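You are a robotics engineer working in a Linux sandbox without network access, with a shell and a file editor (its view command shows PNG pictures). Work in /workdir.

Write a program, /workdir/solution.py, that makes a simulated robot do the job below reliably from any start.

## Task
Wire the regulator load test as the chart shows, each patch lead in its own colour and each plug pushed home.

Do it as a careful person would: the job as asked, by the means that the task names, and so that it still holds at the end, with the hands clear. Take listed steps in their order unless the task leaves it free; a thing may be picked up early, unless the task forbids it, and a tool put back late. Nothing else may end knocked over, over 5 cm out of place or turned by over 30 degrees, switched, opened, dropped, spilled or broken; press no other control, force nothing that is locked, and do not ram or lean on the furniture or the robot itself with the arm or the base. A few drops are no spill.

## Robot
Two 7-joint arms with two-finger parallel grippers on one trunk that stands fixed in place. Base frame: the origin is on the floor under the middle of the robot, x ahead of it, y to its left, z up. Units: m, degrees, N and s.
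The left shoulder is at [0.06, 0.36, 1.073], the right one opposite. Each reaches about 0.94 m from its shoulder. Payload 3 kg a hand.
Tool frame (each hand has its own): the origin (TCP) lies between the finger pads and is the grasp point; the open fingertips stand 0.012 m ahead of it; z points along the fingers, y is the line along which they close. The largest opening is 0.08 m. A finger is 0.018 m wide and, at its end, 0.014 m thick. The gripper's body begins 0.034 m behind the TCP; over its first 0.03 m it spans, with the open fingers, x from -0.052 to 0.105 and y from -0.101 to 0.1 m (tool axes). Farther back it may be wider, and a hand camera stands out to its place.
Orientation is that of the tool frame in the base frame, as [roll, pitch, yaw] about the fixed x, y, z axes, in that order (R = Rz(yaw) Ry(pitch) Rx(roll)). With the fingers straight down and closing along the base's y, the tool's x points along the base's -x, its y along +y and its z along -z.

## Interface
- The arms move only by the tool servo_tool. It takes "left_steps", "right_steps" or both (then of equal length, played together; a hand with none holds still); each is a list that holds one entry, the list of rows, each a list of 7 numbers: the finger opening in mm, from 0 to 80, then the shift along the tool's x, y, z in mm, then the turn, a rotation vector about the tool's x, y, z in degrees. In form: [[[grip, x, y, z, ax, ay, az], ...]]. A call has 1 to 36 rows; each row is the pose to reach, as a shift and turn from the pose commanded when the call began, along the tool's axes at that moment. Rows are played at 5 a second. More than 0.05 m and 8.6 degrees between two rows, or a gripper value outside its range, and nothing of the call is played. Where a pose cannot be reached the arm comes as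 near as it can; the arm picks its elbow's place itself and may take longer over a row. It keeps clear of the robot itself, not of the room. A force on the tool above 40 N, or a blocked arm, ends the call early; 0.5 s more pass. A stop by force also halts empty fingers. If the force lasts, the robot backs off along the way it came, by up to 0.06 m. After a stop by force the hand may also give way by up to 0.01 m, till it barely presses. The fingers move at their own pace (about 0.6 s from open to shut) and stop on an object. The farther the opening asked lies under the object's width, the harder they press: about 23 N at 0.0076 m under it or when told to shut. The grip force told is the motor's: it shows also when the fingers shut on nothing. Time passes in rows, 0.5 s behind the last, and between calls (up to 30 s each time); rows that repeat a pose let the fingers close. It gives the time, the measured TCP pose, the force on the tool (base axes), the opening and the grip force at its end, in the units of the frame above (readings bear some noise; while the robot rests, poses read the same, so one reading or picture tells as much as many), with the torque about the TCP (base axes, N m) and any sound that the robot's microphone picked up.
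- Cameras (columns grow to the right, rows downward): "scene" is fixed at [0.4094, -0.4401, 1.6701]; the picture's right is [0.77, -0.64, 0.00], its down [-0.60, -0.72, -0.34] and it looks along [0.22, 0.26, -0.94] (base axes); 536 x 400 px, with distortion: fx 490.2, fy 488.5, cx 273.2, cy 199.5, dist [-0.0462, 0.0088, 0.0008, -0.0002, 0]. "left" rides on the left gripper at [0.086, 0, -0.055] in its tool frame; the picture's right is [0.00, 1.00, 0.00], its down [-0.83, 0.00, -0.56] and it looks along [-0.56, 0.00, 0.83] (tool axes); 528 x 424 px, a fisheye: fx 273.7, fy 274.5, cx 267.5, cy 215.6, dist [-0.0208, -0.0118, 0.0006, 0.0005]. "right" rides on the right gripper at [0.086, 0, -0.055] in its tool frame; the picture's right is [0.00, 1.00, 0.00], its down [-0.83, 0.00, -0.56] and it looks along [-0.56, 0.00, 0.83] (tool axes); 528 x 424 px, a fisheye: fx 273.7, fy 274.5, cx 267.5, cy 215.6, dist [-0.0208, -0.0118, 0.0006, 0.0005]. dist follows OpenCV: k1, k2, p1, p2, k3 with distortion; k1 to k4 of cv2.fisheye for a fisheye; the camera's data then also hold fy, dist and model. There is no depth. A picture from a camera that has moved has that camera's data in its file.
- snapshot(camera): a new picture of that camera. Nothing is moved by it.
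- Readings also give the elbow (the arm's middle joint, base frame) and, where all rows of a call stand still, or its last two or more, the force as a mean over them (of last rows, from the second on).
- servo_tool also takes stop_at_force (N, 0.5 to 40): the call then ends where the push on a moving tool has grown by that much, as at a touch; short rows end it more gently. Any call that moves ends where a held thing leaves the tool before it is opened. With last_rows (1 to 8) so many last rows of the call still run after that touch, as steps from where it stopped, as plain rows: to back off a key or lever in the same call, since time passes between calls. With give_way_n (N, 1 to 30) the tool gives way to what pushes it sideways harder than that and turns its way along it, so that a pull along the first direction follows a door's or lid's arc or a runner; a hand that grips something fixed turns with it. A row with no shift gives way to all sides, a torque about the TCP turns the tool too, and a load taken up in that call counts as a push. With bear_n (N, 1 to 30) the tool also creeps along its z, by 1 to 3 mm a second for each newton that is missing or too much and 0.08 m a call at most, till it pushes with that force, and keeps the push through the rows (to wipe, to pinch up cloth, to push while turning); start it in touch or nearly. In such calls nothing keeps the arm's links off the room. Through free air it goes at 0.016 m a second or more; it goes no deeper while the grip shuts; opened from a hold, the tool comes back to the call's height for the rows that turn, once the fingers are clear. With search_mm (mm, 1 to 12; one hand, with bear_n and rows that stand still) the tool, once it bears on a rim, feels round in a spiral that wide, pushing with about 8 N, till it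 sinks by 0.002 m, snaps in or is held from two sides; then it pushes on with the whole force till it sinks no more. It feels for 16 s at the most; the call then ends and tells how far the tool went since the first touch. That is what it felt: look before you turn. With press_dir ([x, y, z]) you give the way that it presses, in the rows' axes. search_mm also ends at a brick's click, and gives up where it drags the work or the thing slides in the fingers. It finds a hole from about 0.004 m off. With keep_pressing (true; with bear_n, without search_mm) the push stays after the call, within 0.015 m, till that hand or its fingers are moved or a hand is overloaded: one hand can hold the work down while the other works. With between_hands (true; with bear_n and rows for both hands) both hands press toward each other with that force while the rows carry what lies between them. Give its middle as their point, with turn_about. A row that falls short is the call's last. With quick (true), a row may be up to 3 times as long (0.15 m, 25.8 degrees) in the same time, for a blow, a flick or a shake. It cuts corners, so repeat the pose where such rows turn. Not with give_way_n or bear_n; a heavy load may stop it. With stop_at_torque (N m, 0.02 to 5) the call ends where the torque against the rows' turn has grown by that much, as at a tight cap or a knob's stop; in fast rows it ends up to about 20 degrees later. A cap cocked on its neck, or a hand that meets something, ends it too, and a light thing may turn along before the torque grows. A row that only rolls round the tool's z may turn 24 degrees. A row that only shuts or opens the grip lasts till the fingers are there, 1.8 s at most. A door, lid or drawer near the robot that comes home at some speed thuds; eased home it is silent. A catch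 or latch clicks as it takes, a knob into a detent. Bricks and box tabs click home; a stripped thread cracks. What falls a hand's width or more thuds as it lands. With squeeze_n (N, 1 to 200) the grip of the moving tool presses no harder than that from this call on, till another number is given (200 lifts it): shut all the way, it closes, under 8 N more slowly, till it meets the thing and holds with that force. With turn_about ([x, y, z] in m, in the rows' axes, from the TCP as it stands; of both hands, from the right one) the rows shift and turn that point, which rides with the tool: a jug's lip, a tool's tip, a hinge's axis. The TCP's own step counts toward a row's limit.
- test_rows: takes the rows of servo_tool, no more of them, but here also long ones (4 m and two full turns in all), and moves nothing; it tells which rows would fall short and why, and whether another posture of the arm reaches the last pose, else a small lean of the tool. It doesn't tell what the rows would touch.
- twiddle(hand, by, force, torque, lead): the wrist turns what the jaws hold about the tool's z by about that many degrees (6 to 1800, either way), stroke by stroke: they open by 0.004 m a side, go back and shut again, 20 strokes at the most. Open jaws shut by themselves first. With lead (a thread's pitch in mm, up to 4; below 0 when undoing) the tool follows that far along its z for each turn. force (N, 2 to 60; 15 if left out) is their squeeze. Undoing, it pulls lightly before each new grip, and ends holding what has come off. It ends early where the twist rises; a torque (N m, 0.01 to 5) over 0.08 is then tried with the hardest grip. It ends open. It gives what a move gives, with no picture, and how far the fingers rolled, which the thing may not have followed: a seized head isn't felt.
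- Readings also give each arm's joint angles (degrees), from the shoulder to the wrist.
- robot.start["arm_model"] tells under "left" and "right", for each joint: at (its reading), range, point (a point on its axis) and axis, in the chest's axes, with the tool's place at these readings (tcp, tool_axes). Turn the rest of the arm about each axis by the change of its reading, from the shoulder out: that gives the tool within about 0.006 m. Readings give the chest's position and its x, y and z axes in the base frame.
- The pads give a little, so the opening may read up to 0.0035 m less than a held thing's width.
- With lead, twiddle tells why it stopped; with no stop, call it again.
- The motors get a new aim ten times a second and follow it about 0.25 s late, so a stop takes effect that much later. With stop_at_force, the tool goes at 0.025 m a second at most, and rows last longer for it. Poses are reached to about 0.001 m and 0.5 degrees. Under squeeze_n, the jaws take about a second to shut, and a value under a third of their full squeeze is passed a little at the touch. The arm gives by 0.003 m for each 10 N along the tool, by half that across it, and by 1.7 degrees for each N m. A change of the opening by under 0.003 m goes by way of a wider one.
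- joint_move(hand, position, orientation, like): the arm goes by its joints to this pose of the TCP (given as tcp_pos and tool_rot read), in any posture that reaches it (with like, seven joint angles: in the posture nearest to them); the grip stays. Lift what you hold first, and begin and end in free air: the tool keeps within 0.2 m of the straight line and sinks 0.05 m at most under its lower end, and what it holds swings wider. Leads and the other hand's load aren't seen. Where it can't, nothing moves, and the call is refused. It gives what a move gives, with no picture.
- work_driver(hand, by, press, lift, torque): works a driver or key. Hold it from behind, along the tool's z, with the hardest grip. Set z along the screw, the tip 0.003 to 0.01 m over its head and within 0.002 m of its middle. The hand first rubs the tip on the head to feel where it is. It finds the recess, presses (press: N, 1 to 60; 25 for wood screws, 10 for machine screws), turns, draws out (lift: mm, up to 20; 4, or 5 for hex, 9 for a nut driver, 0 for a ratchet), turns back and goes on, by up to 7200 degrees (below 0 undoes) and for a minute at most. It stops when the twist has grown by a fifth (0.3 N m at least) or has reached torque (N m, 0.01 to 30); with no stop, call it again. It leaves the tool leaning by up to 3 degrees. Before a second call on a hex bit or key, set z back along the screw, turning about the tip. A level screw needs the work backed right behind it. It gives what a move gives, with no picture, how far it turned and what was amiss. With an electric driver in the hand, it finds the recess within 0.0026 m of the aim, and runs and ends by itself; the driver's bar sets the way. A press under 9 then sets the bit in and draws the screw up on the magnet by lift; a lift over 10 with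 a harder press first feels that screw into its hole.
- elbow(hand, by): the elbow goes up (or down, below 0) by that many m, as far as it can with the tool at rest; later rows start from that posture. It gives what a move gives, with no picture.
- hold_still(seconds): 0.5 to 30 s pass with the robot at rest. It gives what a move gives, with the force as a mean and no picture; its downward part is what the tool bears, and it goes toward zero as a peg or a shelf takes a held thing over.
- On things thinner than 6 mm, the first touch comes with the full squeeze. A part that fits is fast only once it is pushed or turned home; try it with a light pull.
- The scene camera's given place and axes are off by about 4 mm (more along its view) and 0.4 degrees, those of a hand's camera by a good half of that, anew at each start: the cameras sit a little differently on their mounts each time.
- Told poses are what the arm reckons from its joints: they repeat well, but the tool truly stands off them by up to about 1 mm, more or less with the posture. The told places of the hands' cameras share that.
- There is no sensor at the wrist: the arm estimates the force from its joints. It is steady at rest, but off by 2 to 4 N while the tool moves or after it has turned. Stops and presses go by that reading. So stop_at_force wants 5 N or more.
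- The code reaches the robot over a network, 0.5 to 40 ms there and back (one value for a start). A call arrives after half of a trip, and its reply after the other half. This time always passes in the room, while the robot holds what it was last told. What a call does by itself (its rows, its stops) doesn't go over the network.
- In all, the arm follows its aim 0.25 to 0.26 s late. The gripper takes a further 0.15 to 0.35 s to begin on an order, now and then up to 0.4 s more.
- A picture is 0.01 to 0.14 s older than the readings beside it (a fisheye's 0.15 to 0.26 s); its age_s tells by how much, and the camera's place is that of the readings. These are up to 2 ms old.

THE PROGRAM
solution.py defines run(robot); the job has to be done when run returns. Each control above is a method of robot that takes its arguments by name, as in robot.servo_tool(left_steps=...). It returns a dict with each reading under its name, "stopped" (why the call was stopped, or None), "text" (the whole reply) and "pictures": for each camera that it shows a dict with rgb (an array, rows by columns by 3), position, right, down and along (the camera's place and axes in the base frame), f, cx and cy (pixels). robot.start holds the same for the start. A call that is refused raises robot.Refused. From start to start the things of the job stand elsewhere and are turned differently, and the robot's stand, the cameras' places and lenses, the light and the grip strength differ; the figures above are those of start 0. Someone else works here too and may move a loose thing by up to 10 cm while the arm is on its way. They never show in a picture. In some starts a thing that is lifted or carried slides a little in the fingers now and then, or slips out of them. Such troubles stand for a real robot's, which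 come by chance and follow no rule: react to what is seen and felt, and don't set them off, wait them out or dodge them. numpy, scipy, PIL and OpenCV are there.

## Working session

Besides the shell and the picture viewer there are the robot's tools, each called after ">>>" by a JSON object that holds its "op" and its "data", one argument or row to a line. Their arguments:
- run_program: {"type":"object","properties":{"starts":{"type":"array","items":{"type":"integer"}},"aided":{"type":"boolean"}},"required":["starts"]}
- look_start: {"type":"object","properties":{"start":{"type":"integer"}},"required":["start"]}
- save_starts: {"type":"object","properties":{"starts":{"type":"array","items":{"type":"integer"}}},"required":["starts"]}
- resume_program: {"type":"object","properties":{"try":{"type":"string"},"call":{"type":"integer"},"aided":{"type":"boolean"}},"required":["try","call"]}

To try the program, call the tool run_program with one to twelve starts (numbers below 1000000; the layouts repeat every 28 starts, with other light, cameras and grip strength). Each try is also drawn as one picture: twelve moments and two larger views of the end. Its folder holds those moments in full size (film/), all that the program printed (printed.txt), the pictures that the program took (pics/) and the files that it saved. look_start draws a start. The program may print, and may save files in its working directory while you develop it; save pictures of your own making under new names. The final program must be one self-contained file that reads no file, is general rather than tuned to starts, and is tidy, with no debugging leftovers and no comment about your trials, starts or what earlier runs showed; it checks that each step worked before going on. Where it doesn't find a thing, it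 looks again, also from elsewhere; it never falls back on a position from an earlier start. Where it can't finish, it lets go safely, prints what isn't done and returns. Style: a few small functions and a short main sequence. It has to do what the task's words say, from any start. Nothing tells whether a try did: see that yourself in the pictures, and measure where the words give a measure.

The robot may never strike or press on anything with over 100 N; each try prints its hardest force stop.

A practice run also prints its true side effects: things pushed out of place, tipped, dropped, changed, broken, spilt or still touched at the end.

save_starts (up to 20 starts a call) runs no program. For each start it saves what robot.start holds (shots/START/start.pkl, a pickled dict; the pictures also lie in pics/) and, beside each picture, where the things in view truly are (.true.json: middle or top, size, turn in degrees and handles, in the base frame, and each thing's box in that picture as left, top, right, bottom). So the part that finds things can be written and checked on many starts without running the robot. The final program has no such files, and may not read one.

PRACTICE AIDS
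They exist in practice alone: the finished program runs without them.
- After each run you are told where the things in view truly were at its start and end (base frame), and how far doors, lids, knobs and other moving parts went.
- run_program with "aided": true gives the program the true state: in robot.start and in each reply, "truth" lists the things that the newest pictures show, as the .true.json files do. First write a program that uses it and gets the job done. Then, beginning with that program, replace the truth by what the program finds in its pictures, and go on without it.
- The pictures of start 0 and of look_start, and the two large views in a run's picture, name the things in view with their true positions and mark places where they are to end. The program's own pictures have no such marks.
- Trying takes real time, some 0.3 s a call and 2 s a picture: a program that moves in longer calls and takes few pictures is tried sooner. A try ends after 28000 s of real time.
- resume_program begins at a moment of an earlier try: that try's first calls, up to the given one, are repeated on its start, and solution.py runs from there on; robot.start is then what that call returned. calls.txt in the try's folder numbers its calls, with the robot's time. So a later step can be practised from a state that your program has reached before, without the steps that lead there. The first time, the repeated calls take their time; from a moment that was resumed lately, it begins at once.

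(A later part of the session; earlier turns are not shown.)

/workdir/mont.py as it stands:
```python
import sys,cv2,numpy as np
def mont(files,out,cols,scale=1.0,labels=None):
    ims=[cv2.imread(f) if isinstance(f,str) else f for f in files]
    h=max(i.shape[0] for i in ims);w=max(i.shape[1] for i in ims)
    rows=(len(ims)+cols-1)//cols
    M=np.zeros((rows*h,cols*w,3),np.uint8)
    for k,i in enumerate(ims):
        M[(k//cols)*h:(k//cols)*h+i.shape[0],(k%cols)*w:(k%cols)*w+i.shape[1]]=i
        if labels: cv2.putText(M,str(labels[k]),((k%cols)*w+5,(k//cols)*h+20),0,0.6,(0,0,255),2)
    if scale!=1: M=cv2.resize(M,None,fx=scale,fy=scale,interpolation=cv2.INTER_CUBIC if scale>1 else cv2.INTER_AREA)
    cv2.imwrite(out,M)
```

View /workdir/v/m0.png

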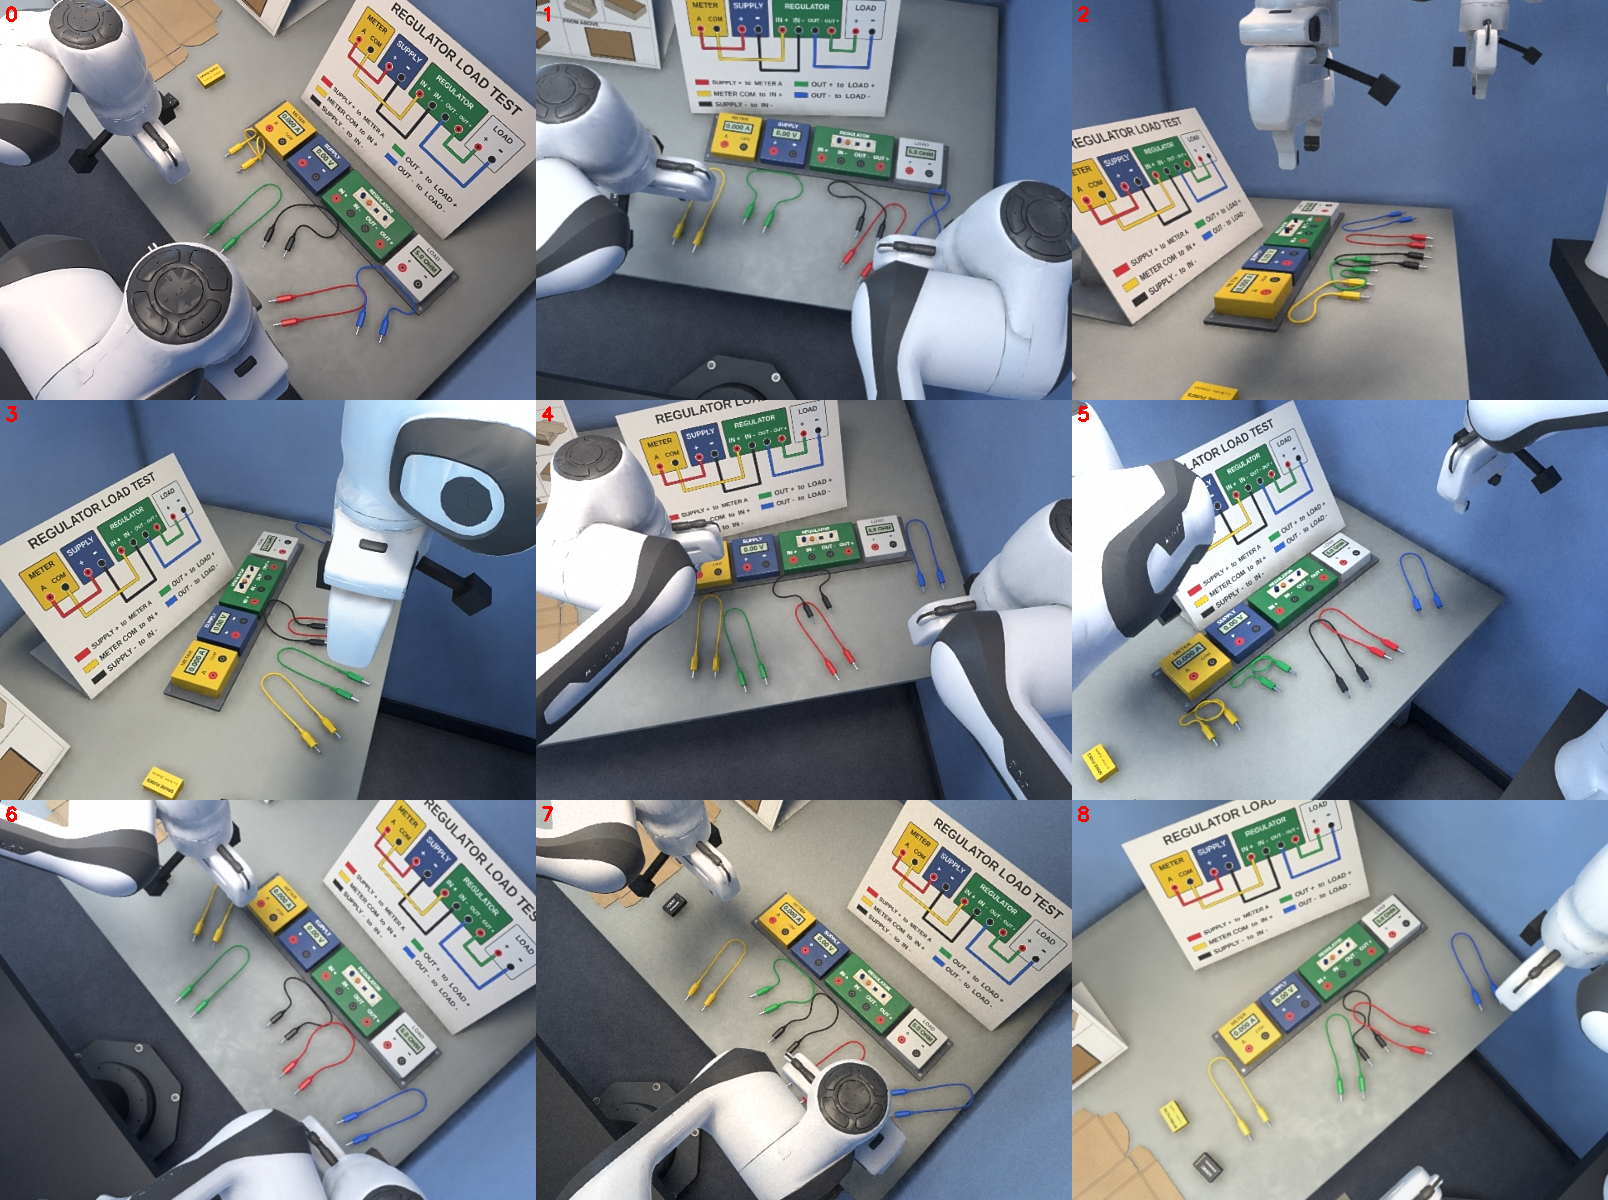

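View /workdir/v/m1.png

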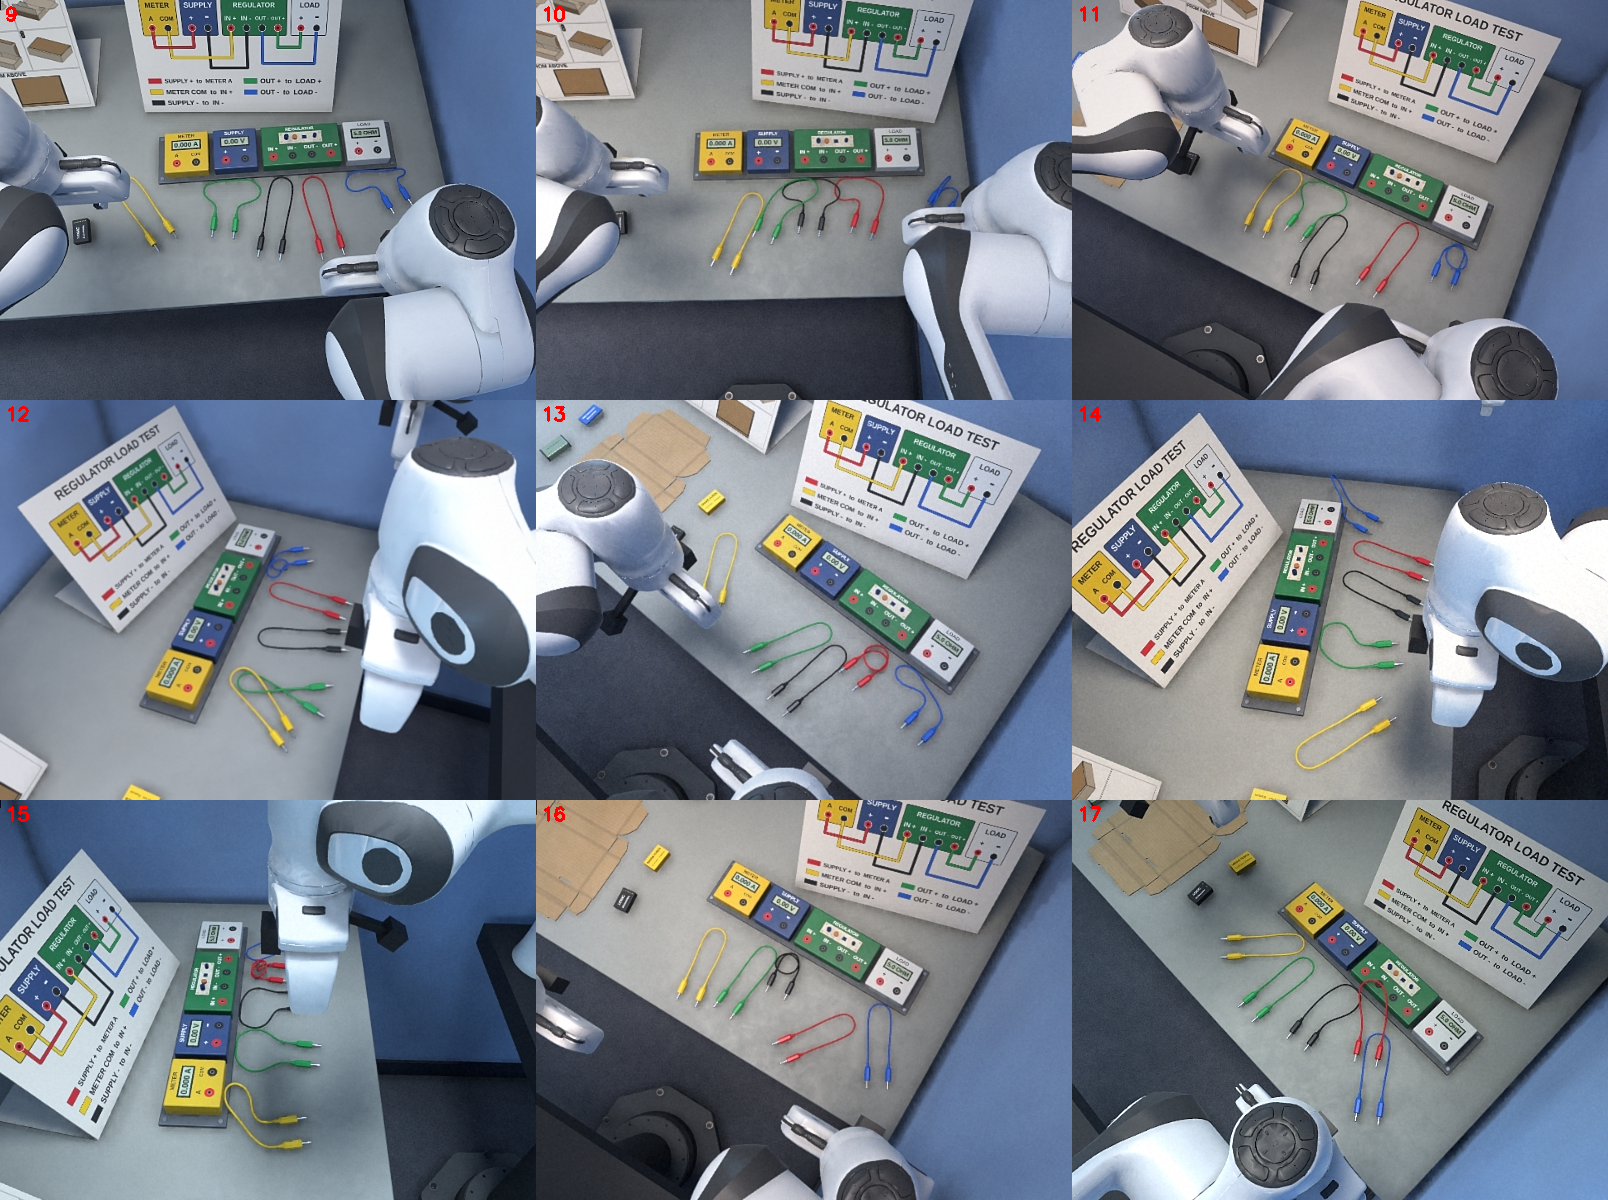

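View /workdir/v/m2.png

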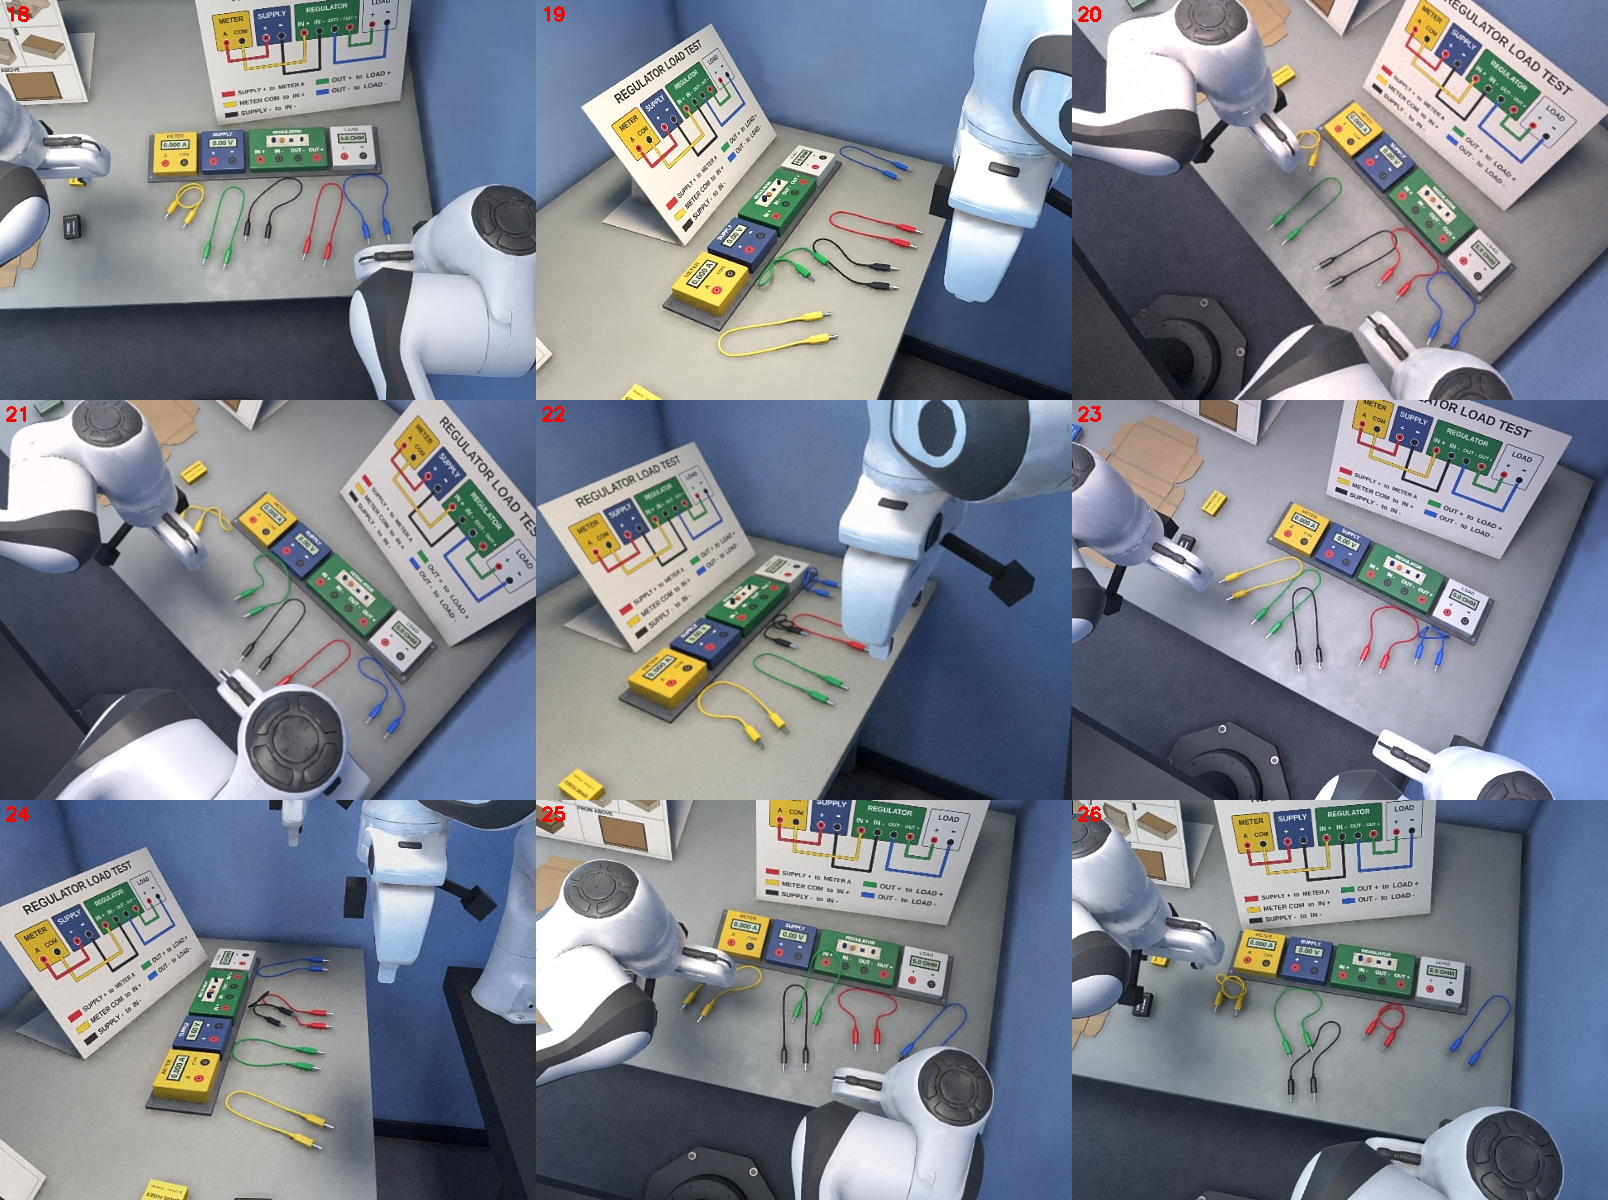

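```bash
cd /workdir; cat > tr.py <<'E'
import json,pickle,numpy as np
def truth(i):
    T={}
    for c in ['scene','left','right']:
        for t in json.load(open(f'shots/{i}/pics/000_{c}.true.json'))['things']:
            T[(t['name'],tuple(t.get('centre',t.get('top',[0]))))]=t
    return list(T.values())
def start(i): return pickle.load(open(f'shots/{i}/start.pkl','rb'))
E
python3 -c "
from tr import *
names=set()
for i in range(28):
    T=truth(i); s=start(i)
    print(i,s['left_tcp_pos'],s['right_tcp_pos'],s['chest position'][2], s['left_tool_rot'],s['right_tool_rot'])
    print('   ',' '.join('%s(%.3f,%.3f,%.0f,%d,%d)'%(t['name'][:3],*t['centre'][:2],(t['centre'][2]-.75)*1000,t['yaw'],t['tilt']) for t in T if 'plug' in t['name']))
    for t in T: names.add(t['name'])
print(names)
for t in truth(13): 
    if 'patch' not in t['name']: print(t)
"
```

```text
0 [0.4822, -0.0551, 0.9922] [0.395, -0.3608, 1.067] 1.0731 [180.0, 0.0, 180.0] [180.0, 0.0, -180.0]
    yel(0.636,-0.048,6,-93,90) yel(0.634,-0.092,6,-92,90) gre(0.497,-0.157,6,-86,90) gre(0.500,-0.201,6,-86,90) bla(0.571,-0.237,6,-65,90) bla(0.589,-0.277,6,-65,90) red(0.512,-0.347,6,-119,90) red(0.491,-0.386,6,-119,90) blu(0.595,-0.471,6,-60,90) blu(0.617,-0.509,6,-60,90)
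1 [0.4816, 0.0584, 1.0196] [0.4178, -0.3645, 1.049] 1.073 [-180.0, 0.0, 180.0] [-179.9, 0.1, -180.0]
    yel(0.472,0.091,6,-100,90) yel(0.465,0.048,6,-100,90) gre(0.535,-0.041,6,-104,90) gre(0.524,-0.084,6,-104,90) bla(0.544,-0.267,6,-101,90) bla(0.535,-0.310,6,-101,90) red(0.474,-0.251,6,-119,90) red(0.452,-0.290,6,-119,90) blu(0.522,-0.370,6,-113,90) blu(0.505,-0.411,6,-113,90)
2 [0.5798, 0.0092, 1.0223] [0.3525, -0.4358, 1.0595] 1.0731 [180.0, 0.0, -180.0] [-180.0, 0.1, 179.9]
    yel(0.545,-0.139,6,-91,90) yel(0.544,-0.183,6,-91,90) gre(0.543,-0.233,6,-86,90) gre(0.546,-0.277,6,-86,90) bla(0.457,-0.269,6,-99,90) bla(0.450,-0.313,6,-99,90) red(0.449,-0.364,6,-92,90) red(0.448,-0.408,6,-92,90) blu(0.483,-0.516,6,-53,90) blu(0.510,-0.551,6,-53,90)
3 [0.5189, 0.107, 1.0897] [0.4391, -0.2952, 1.0666] 1.073 [-180.0, 0.0, 180.0] [-180.0, -0.3, -179.8]
    yel(0.569,0.078,6,-124,90) yel(0.544,0.042,6,-124,90) gre(0.535,-0.031,6,-104,90) gre(0.525,-0.074,6,-104,90) bla(0.614,-0.135,6,-77,90) bla(0.624,-0.178,6,-77,90) red(0.531,-0.180,6,-76,90) red(0.542,-0.223,6,-76,90) blu(0.651,-0.440,6,-116,90) blu(0.631,-0.480,6,-116,90)
4 [0.6747, 0.0438, 1.0116] [0.4776, -0.3813, 1.0773] 1.073 [180.0, 0.0, -179.9] [-180.0, 0.0, 180.0]
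    yel(0.580,0.063,6,-102,90) yel(0.572,0.020,6,-100,90) gre(0.533,-0.029,6,-79,90) gre(0.541,-0.072,6,-79,90) bla(0.652,-0.185,6,-74,90) bla(0.665,-0.227,6,-74,90) red(0.524,-0.209,6,-68,90) red(0.541,-0.250,6,-68,90) blu(0.681,-0.439,6,-91,90) blu(0.680,-0.483,6,-91,90)
5 [0.6517, 0.0119, 1.0188] [0.4337, -0.4602, 1.0612] 1.0731 [-180.0, 0.0, -180.0] [-180.0, -0.1, -180.0]
    yel(0.573,0.022,6,-96,90) yel(0.568,-0.022,6,-96,90) gre(0.573,-0.109,6,-82,90) gre(0.580,-0.153,6,-82,90) bla(0.475,-0.196,6,-110,90) bla(0.463,-0.238,6,-109,90) red(0.474,-0.295,6,-78,90) red(0.466,-0.324,6,-84,90) blu(0.492,-0.435,6,-127,90) blu(0.466,-0.471,6,-127,90)
6 [0.5851, -0.0007, 1.0063] [0.4366, -0.4873, 1.0004] 1.0731 [-180.0, 0.0, 179.9] [180.0, 0.0, 180.0]
    yel(0.533,0.030,6,-60,90) yel(0.554,-0.008,6,-60,90) gre(0.429,-0.061,6,-83,90) gre(0.434,-0.104,6,-83,90) bla(0.537,-0.219,6,-89,90) bla(0.537,-0.263,6,-89,90) red(0.491,-0.311,6,-86,90) red(0.494,-0.355,6,-86,90) blu(0.520,-0.458,6,-107,90) blu(0.507,-0.500,6,-107,90)
7 [0.6143, 0.0352, 1.0307] [0.4973, -0.406, 0.9845] 1.0729 [180.0, 0.0, 180.0] [180.0, 0.0, 180.0]
    yel(0.482,-0.007,6,-77,90) yel(0.492,-0.050,6,-77,90) gre(0.588,-0.115,6,-108,90) gre(0.574,-0.156,6,-108,90) bla(0.547,-0.207,6,-90,90) bla(0.547,-0.251,6,-90,90) red(0.507,-0.302,6,-100,90) red(0.500,-0.346,6,-100,90) blu(0.635,-0.467,6,-128,90) blu(0.608,-0.501,6,-128,90)
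8 [0.4067, 0.0551, 1.0812] [0.4983, -0.3614, 1.0883] 1.0729 [180.0, 0.0, -180.0] [179.9, -0.1, 180.0]
    yel(0.651,0.134,6,-96,90) yel(0.646,0.090,6,-96,90) gre(0.592,-0.058,6,-124,90) gre(0.567,-0.095,6,-124,90) bla(0.611,-0.138,6,-94,90) bla(0.608,-0.182,6,-94,90) red(0.545,-0.230,6,-56,90) red(0.570,-0.266,6,-56,90) blu(0.547,-0.397,6,-112,90) blu(0.530,-0.438,6,-112,90)
9 [0.5801, 0.1305, 1.0704] [0.4452, -0.3055, 1.0358] 1.0731 [179.9, -0.1, 179.9] [180.0, 0.0, 179.9]
    yel(0.610,0.087,6,-57,90) yel(0.635,0.051,6,-57,90) gre(0.635,-0.039,6,-99,90) gre(0.628,-0.082,6,-99,90) bla(0.586,-0.131,6,-104,90) bla(0.575,-0.174,6,-104,90) red(0.571,-0.249,6,-81,90) red(0.577,-0.293,6,-81,90) blu(0.654,-0.402,6,-68,90) blu(0.671,-0.442,6,-68,90)
10 [0.6415, 0.1412, 0.9921] [0.5425, -0.3999, 1.0594] 1.073 [-180.0, 0.0, -180.0] [180.0, 0.0, -180.0]
    yel(0.568,0.018,6,-114,90) yel(0.550,-0.023,6,-114,90) gre(0.629,-0.068,6,-113,90) gre(0.612,-0.107,6,-114,90) bla(0.636,-0.160,6,-102,90) bla(0.627,-0.203,6,-102,90) red(0.632,-0.274,6,-109,90) red(0.618,-0.315,6,-109,90) blu(0.682,-0.445,6,-127,90) blu(0.655,-0.480,6,-127,90)
11 [0.5546, -0.0174, 0.9877] [0.3613, -0.4929, 1.0565] 1.0732 [-180.0, 0.0, -179.9] [180.0, 0.0, 180.0]
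    yel(0.481,-0.063,6,-83,90) yel(0.486,-0.107,6,-83,90) gre(0.520,-0.148,6,-100,90) gre(0.512,-0.191,6,-100,90) bla(0.424,-0.206,6,-83,90) bla(0.429,-0.250,6,-83,90) red(0.482,-0.338,6,-101,90) red(0.473,-0.381,6,-101,90) blu(0.554,-0.471,6,-88,90) blu(0.555,-0.515,6,-88,90)
12 [0.4086, -0.0391, 1.0557] [0.4509, -0.5136, 1.056] 1.073 [180.0, 0.0, -180.0] [180.0, 0.0, -180.0]
    yel(0.537,-0.041,6,-126,90) yel(0.529,-0.072,6,-135,90) gre(0.497,-0.115,7,72,93) gre(0.496,-0.163,6,114,90) bla(0.486,-0.254,6,-76,90) bla(0.496,-0.297,6,-76,90) red(0.508,-0.336,6,-96,90) red(0.504,-0.380,6,-96,90) blu(0.613,-0.466,6,-62,90) blu(0.633,-0.505,6,-62,90)
13 [0.5257, 0.0201, 1.0026] [0.4097, -0.316, 1.0563] 1.0729 [-180.0, -0.1, -180.0] [-180.0, 0.0, 180.0]
    yel(0.582,0.087,6,-60,90) yel(0.604,0.049,6,-60,90) gre(0.568,-0.076,6,-118,90) gre(0.549,-0.115,6,-115,90) bla(0.529,-0.166,6,-101,90) bla(0.523,-0.209,6,-100,90) red(0.659,-0.244,6,-105,90) red(0.648,-0.286,6,-105,90) blu(0.648,-0.399,6,-99,90) blu(0.641,-0.443,6,-99,90)
14 [0.4809, 0.0647, 0.9967] [0.4396, -0.4352, 1.0742] 1.0728 [-180.0, 0.0, -180.0] [-180.0, 0.0, 180.0]
    yel(0.545,0.070,6,-50,90) yel(0.574,0.037,6,-50,90) gre(0.549,-0.045,6,-77,90) gre(0.559,-0.088,6,-77,90) bla(0.530,-0.156,6,-115,90) bla(0.511,-0.196,6,-115,90) red(0.511,-0.257,6,-108,90) red(0.498,-0.298,6,-108,90) blu(0.641,-0.372,6,-119,90) blu(0.620,-0.410,6,-119,90)
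15 [0.6214, 0.0231, 1.0599] [0.4843, -0.4463, 1.0625] 1.0729 [180.0, 0.0, 179.9] [180.0, 0.0, 180.0]
    yel(0.623,0.100,6,-80,90) yel(0.630,0.057,6,-80,90) gre(0.606,-0.054,6,-95,90) gre(0.602,-0.098,6,-95,90) bla(0.614,-0.187,6,-86,90) bla(0.617,-0.231,6,-86,90) red(0.659,-0.264,6,-96,90) red(0.654,-0.307,6,-96,90) blu(0.587,-0.405,6,-57,90) blu(0.611,-0.442,6,-57,90)
16 [0.4076, 0.0498, 1.0646] [0.4602, -0.4245, 1.0657] 1.0729 [180.0, 0.0, -180.0] [180.0, 0.0, -180.0]
    yel(0.537,0.010,6,-81,90) yel(0.544,-0.034,6,-81,90) gre(0.564,-0.074,6,-95,90) gre(0.560,-0.118,6,-95,90) bla(0.651,-0.148,6,-85,90) bla(0.655,-0.191,6,-85,90) red(0.556,-0.238,6,-126,90) red(0.531,-0.273,6,-126,90) blu(0.583,-0.428,6,-63,90) blu(0.603,-0.467,6,-63,90)
17 [0.6819, 0.1411, 1.0921] [0.4404, -0.3621, 1.0194] 1.0731 [-180.0, 0.0, -180.0] [-180.0, -0.1, -180.0]
    yel(0.621,0.093,6,-130,90) yel(0.593,0.059,6,-130,90) gre(0.555,-0.038,6,-91,90) gre(0.554,-0.082,6,-91,90) bla(0.582,-0.153,6,-80,90) bla(0.590,-0.196,6,-80,90) red(0.643,-0.273,6,-57,90) red(0.667,-0.310,6,-57,90) blu(0.562,-0.355,6,-54,90) blu(0.589,-0.391,6,-54,90)
18 [0.6327, 0.1334, 1.0734] [0.4779, -0.3971, 1.0477] 1.0731 [180.0, 0.0, 180.0] [180.0, 0.0, -180.0]
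    yel(0.673,0.020,6,-122,90) yel(0.649,-0.017,6,-122,90) gre(0.574,-0.053,6,-106,90) gre(0.562,-0.095,6,-106,90) bla(0.618,-0.138,6,-99,90) bla(0.611,-0.181,6,-99,90) red(0.575,-0.260,6,-108,90) red(0.562,-0.302,6,-108,90) blu(0.602,-0.387,6,-82,90) blu(0.609,-0.430,6,-82,90)
19 [0.4071, 0.0559, 1.0481] [0.4223, -0.3824, 1.0381] 1.0731 [-180.0, 0.0, 179.9] [-180.0, -0.1, -180.0]
    yel(0.585,0.021,6,-53,90) yel(0.611,-0.014,6,-53,90) gre(0.668,-0.092,6,-112,90) gre(0.651,-0.133,6,-112,90) bla(0.533,-0.120,6,-74,90) bla(0.545,-0.162,6,-74,90) red(0.531,-0.235,6,-89,90) red(0.532,-0.279,6,-89,90) blu(0.617,-0.434,6,-106,90) blu(0.606,-0.476,6,-106,90)
20 [0.5967, 0.0221, 1.0311] [0.5285, -0.407, 1.0611] 1.0732 [-180.0, 0.0, 180.0] [180.0, 0.1, -179.9]
    yel(0.655,0.055,6,-57,90) yel(0.679,0.018,6,-57,90) gre(0.538,-0.035,6,-87,90) gre(0.540,-0.079,6,-87,90) bla(0.556,-0.169,6,-101,90) bla(0.547,-0.212,6,-101,90) red(0.632,-0.271,6,-83,90) red(0.637,-0.314,6,-83,90) blu(0.627,-0.414,6,-70,90) blu(0.642,-0.455,6,-70,90)
21 [0.523, 0.0281, 1.0058] [0.4311, -0.3396, 1.0819] 1.073 [180.0, 0.1, -180.0] [180.0, 0.0, 180.0]
    yel(0.602,0.152,6,-62,90) yel(0.622,0.114,6,-62,90) gre(0.592,-0.072,6,-107,90) gre(0.579,-0.114,6,-107,90) bla(0.508,-0.165,6,-82,90) bla(0.514,-0.209,6,-82,90) red(0.515,-0.261,6,-96,90) red(0.510,-0.305,6,-96,90) blu(0.602,-0.430,6,-85,90) blu(0.605,-0.474,6,-85,90)
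22 [0.4074, 0.0501, 1.0516] [0.46, -0.3584, 1.0239] 1.073 [-180.0, 0.0, -180.0] [180.0, 0.0, 180.0]
    yel(0.605,0.037,6,-116,90) yel(0.586,-0.003,6,-116,90) gre(0.551,-0.080,6,-97,90) gre(0.545,-0.124,6,-97,90) bla(0.673,-0.176,6,-90,90) bla(0.673,-0.219,6,-90,90) red(0.546,-0.230,6,-93,90) red(0.543,-0.274,6,-93,90) blu(0.683,-0.362,6,-89,90) blu(0.683,-0.406,6,-89,90)
23 [0.5048, 0.1031, 1.0359] [0.4216, -0.4094, 1.0552] 1.0731 [-180.0, 0.0, -179.9] [-180.0, 0.0, 180.0]
    yel(0.575,0.100,6,-128,90) yel(0.548,0.065,6,-128,90) gre(0.531,0.000,6,-105,90) gre(0.520,-0.043,6,-105,89) bla(0.488,-0.118,6,-56,90) bla(0.512,-0.154,6,-57,90) red(0.560,-0.237,6,-86,90) red(0.562,-0.280,6,-86,90) blu(0.616,-0.336,6,-82,90) blu(0.622,-0.379,6,-82,90)
24 [0.4056, 0.0604, 1.0665] [0.5526, -0.3848, 1.0822] 1.073 [-180.0, 0.0, 179.8] [180.0, 0.0, 180.0]
    yel(0.479,0.106,6,-111,90) yel(0.464,0.065,6,-111,90) gre(0.491,-0.058,6,-96,90) gre(0.487,-0.102,6,-96,90) bla(0.565,-0.180,6,-118,90) bla(0.544,-0.219,6,-120,90) red(0.473,-0.180,6,-89,90) red(0.473,-0.224,6,-89,90) blu(0.490,-0.403,6,-89,90) blu(0.491,-0.447,6,-89,90)
25 [0.5776, -0.0029, 1.0027] [0.4603, -0.3758, 0.9961] 1.073 [-180.0, 0.0, 180.0] [180.0, 0.0, -180.0]
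    yel(0.582,0.042,6,-112,90) yel(0.565,0.002,6,-112,90) gre(0.606,-0.183,6,-98,90) gre(0.599,-0.227,6,-98,90) bla(0.507,-0.179,6,-78,90) bla(0.516,-0.222,6,-78,90) red(0.577,-0.312,6,-78,90) red(0.586,-0.356,6,-78,90) blu(0.573,-0.418,6,-123,90) blu(0.549,-0.455,6,-123,90)
26 [0.6006, -0.0158, 1.0022] [0.3574, -0.4641, 1.0337] 1.073 [-180.0, 0.0, 180.0] [180.0, 0.0, -180.0]
    yel(0.626,-0.024,6,-91,90) yel(0.625,-0.068,6,-91,90) gre(0.550,-0.189,6,-58,90) gre(0.573,-0.226,6,-58,90) bla(0.473,-0.213,6,-76,90) bla(0.484,-0.255,6,-76,90) red(0.618,-0.344,6,-113,90) red(0.601,-0.385,6,-113,90) blu(0.613,-0.516,6,-119,90) blu(0.591,-0.554,6,-119,90)
27 [0.4082, 0.0441, 1.0684] [0.4345, -0.3299, 1.015] 1.0729 [-180.0, 0.0, -180.0] [180.0, 0.0, 180.0]
    yel(0.649,0.105,6,-119,90) yel(0.628,0.066,6,-119,90) gre(0.541,-0.079,6,-95,90) gre(0.537,-0.123,6,-95,90) bla(0.614,-0.136,6,-86,90) bla(0.617,-0.180,6,-86,90) red(0.629,-0.269,6,-82,90) red(0.635,-0.312,6,-82,90) blu(0.545,-0.349,6,-96,90) blu(0.541,-0.393,6,-96,90)
{'green patch plug', 'yellow patch lead', 'green patch lead', 'blue patch plug', 'logic analyser', 'yellow patch plug', 'black patch lead', 'red patch plug', 'blue patch lead', 'fuse pack', 'red patch lead', 'black patch plug'}
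{'name': 'logic analyser', 'centre': [0.64, 0.23, 0.758], 'size': [0.05, 0.032, 0.016], 'yaw': 7.0, 'tilt': 0, 'foot_top_z': [0.75, 0.766], 'box': [489, 231, 506, 253]}
```

>>> {"op": "look_start", "data": {
  "start": 8
}}

```text
time_s: 0.0
left_tcp_pos: [0.4067, 0.0551, 1.0812]
left_tool_rot: [180.0, 0.0, -180.0]
left_contact_force: [0.0, 0.0, 0.0]
left_ft_torque: [0.0, 0.0, 0.0]
left_finger_gap: 0.0801
left_grasp_force: 0.0
left_joint angles: [31.8, -15.3, 9.0, 133.7, 2.7, 61.5, 39.2]
left_elbow: [0.049, 0.352, 1.399]
right_tcp_pos: [0.4983, -0.3614, 1.0883]
right_tool_rot: [179.9, -0.1, 180.0]
right_contact_force: [0.0, 0.0, 0.0]
right_ft_torque: [0.0, 0.0, 0.0]
right_finger_gap: 0.0801
right_grasp_force: 0.1
right_joint angles: [-0.3, -19.6, 0.1, 136.9, 0.2, 62.8, -0.3]
right_elbow: [0.0319, -0.3599, 1.3981]
chest position: [0.0, 0.0001, 1.0729]
chest axes: [[1.0, 0.0, 0.0], [0.0, 1.0, 0.0], [0.0, 0.0, 1.0]]
pictures: runs/003_start8/pics/000_scene.png, runs/003_start8/pics/000_right.png, runs/003_start8/pics/000_left.png
```

```bash
cd /workdir; python3 -c "
from mont import *
mont([f'runs/003_start8/pics/000_{c}.png' for c in ['scene']]+[f'shots/8/pics/000_{c}.png' for c in ['scene','left','right']],'v/a.png',2,1.7)
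"
```

```text
(no output)
```

View /workdir/v/a.png

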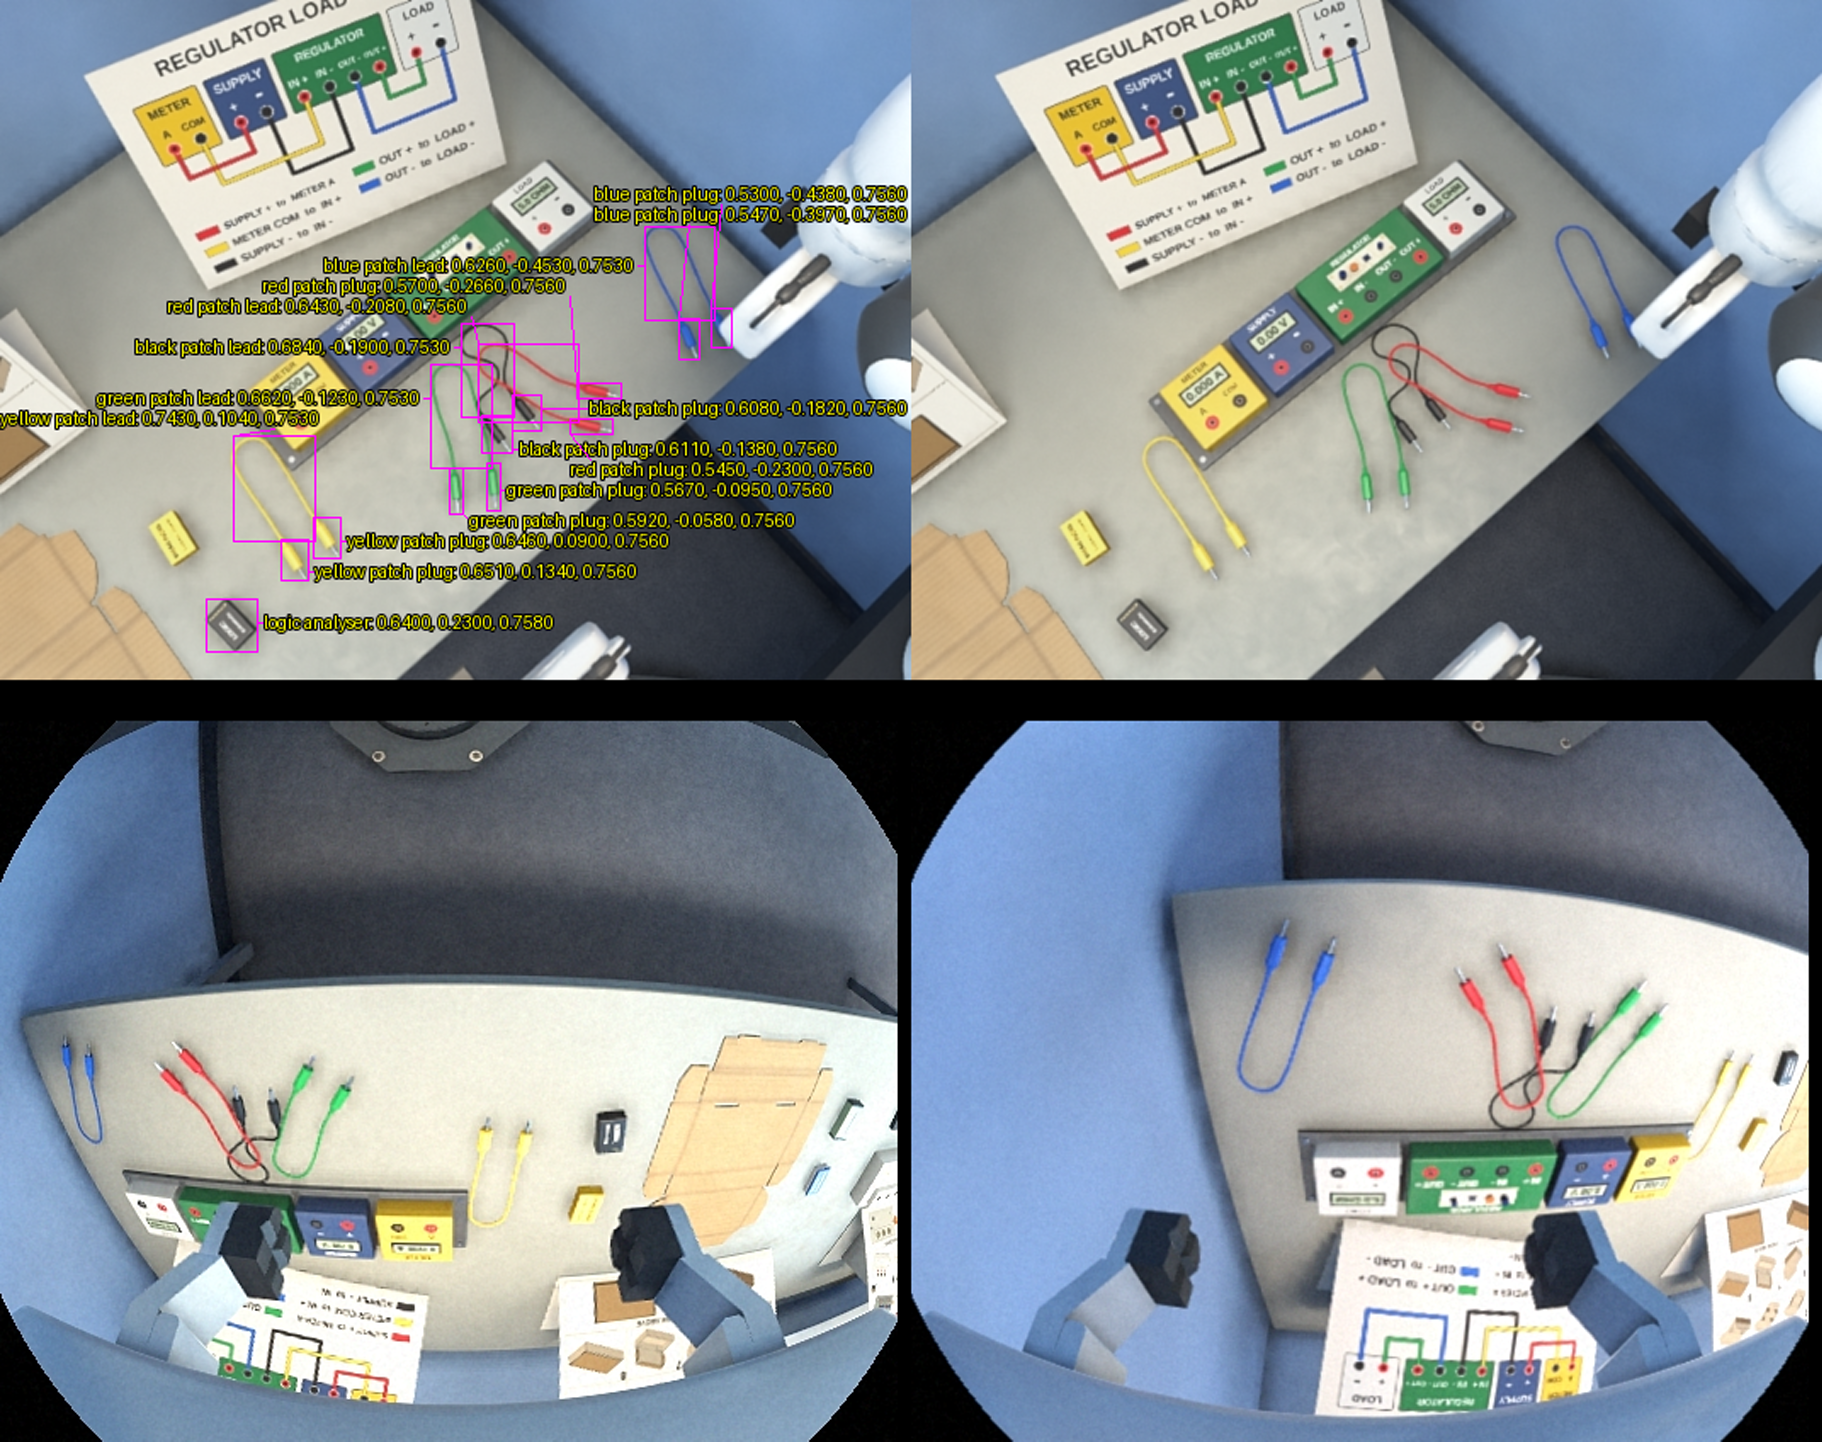

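```bash
cd /workdir; cat > cam.py <<'E'
import numpy as np,cv2,json
from scipy.spatial.transform import Rotation as Rot
class Cam:
    def __init__(s,p):
        s.p=np.array(p['position'],float); R=np.array([p['right'],p['down'],p['along']],float).T
        u,_,v=np.linalg.svd(R); s.R=u@v
        s.K=np.array([[p['f'],0,p['cx']],[0,p.get('fy',p['f']),p['cy']],[0,0,1.]]); s.D=np.array(p['dist'],float); s.fish=p['model']=='fisheye'; s.rgb=p.get('rgb')
    def proj(s,P):
        P=np.asarray(P,float); sh=P.shape[:-1]; q=((P.reshape(-1,3)-s.p)@s.R).reshape(-1,1,3)
        z=np.zeros(3)
        uv=(cv2.fisheye.projectPoints(q,z,z,s.K,s.D) if s.fish else cv2.projectPoints(q,z,z,s.K,s.D))[0]
        return uv.reshape(*sh,2)
    def ray(s,uv):
        uv=np.asarray(uv,float); sh=uv.shape[:-1]; u=uv.reshape(-1,1,2)
        n=(cv2.fisheye.undistortPoints(u,s.K,s.D) if s.fish else cv2.undistortPoints(u,s.K,s.D)).reshape(-1,2)
        d=np.c_[n,np.ones(len(n))]@s.R.T
        return (d/np.linalg.norm(d,axis=1)[:,None]).reshape(*sh,3)
    def onz(s,uv,z):
        d=s.ray(uv); return s.p+d*((z-s.p[2])/d[...,2])[...,None]
    def plane(s,o,a,b,w,h):
        U,V=np.meshgrid(np.arange(w),np.arange(h)); P=np.array(o)+U[...,None]*np.array(a)+V[...,None]*np.array(b)
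        m=s.proj(P).astype(np.float32); return cv2.remap(s.rgb,m[...,0],m[...,1],cv2.INTER_CUBIC)
def load(f):
    p=json.load(open(f.replace('.png','.json'))); p['rgb']=cv2.imread(f)[...,::-1].copy(); return Cam(p)
def tri(cams,uvs):
    A=np.zeros((3,3));b=np.zeros(3)
    for c,u in zip(cams,uvs):
        d=c.ray(u);M=np.eye(3)-np.outer(d,d);A+=M;b+=M@c.p
    return np.linalg.solve(A,b)
E
python3 -c "
from cam import *; from tr import *; from mont import *
ims=[]
for i in [2,24,19,22]:
    s=start(i); c=Cam(s['pictures']['scene']); t=np.array(s['left_tcp_pos']); print(i,c.p,t)
    k=0.0004
    im=c.plane(t+[0.12,0,0.18],[-k,0,0],[0,0,-k],700,600)[...,::-1].copy()
    for g in range(0,700,50): cv2.line(im,(g,0),(g,600),(0,255,255) if g==300 else (0,160,0),1)
    for g in range(0,600,50): cv2.line(im,(0,g),(700,g),(0,255,255) if g==450 else (0,160,0),1)
    ims.append(im)
mont(ims,'v/a.png',2)
"
```

```text
2 [0.4311 0.5081 1.1227] [0.5798 0.0092 1.0223]
24 [0.4714 0.5527 1.3291] [0.4056 0.0604 1.0665]
19 [0.4134 0.4374 1.3904] [0.4071 0.0559 1.0481]
22 [0.3119 0.4319 1.3273] [0.4074 0.0501 1.0516]
```

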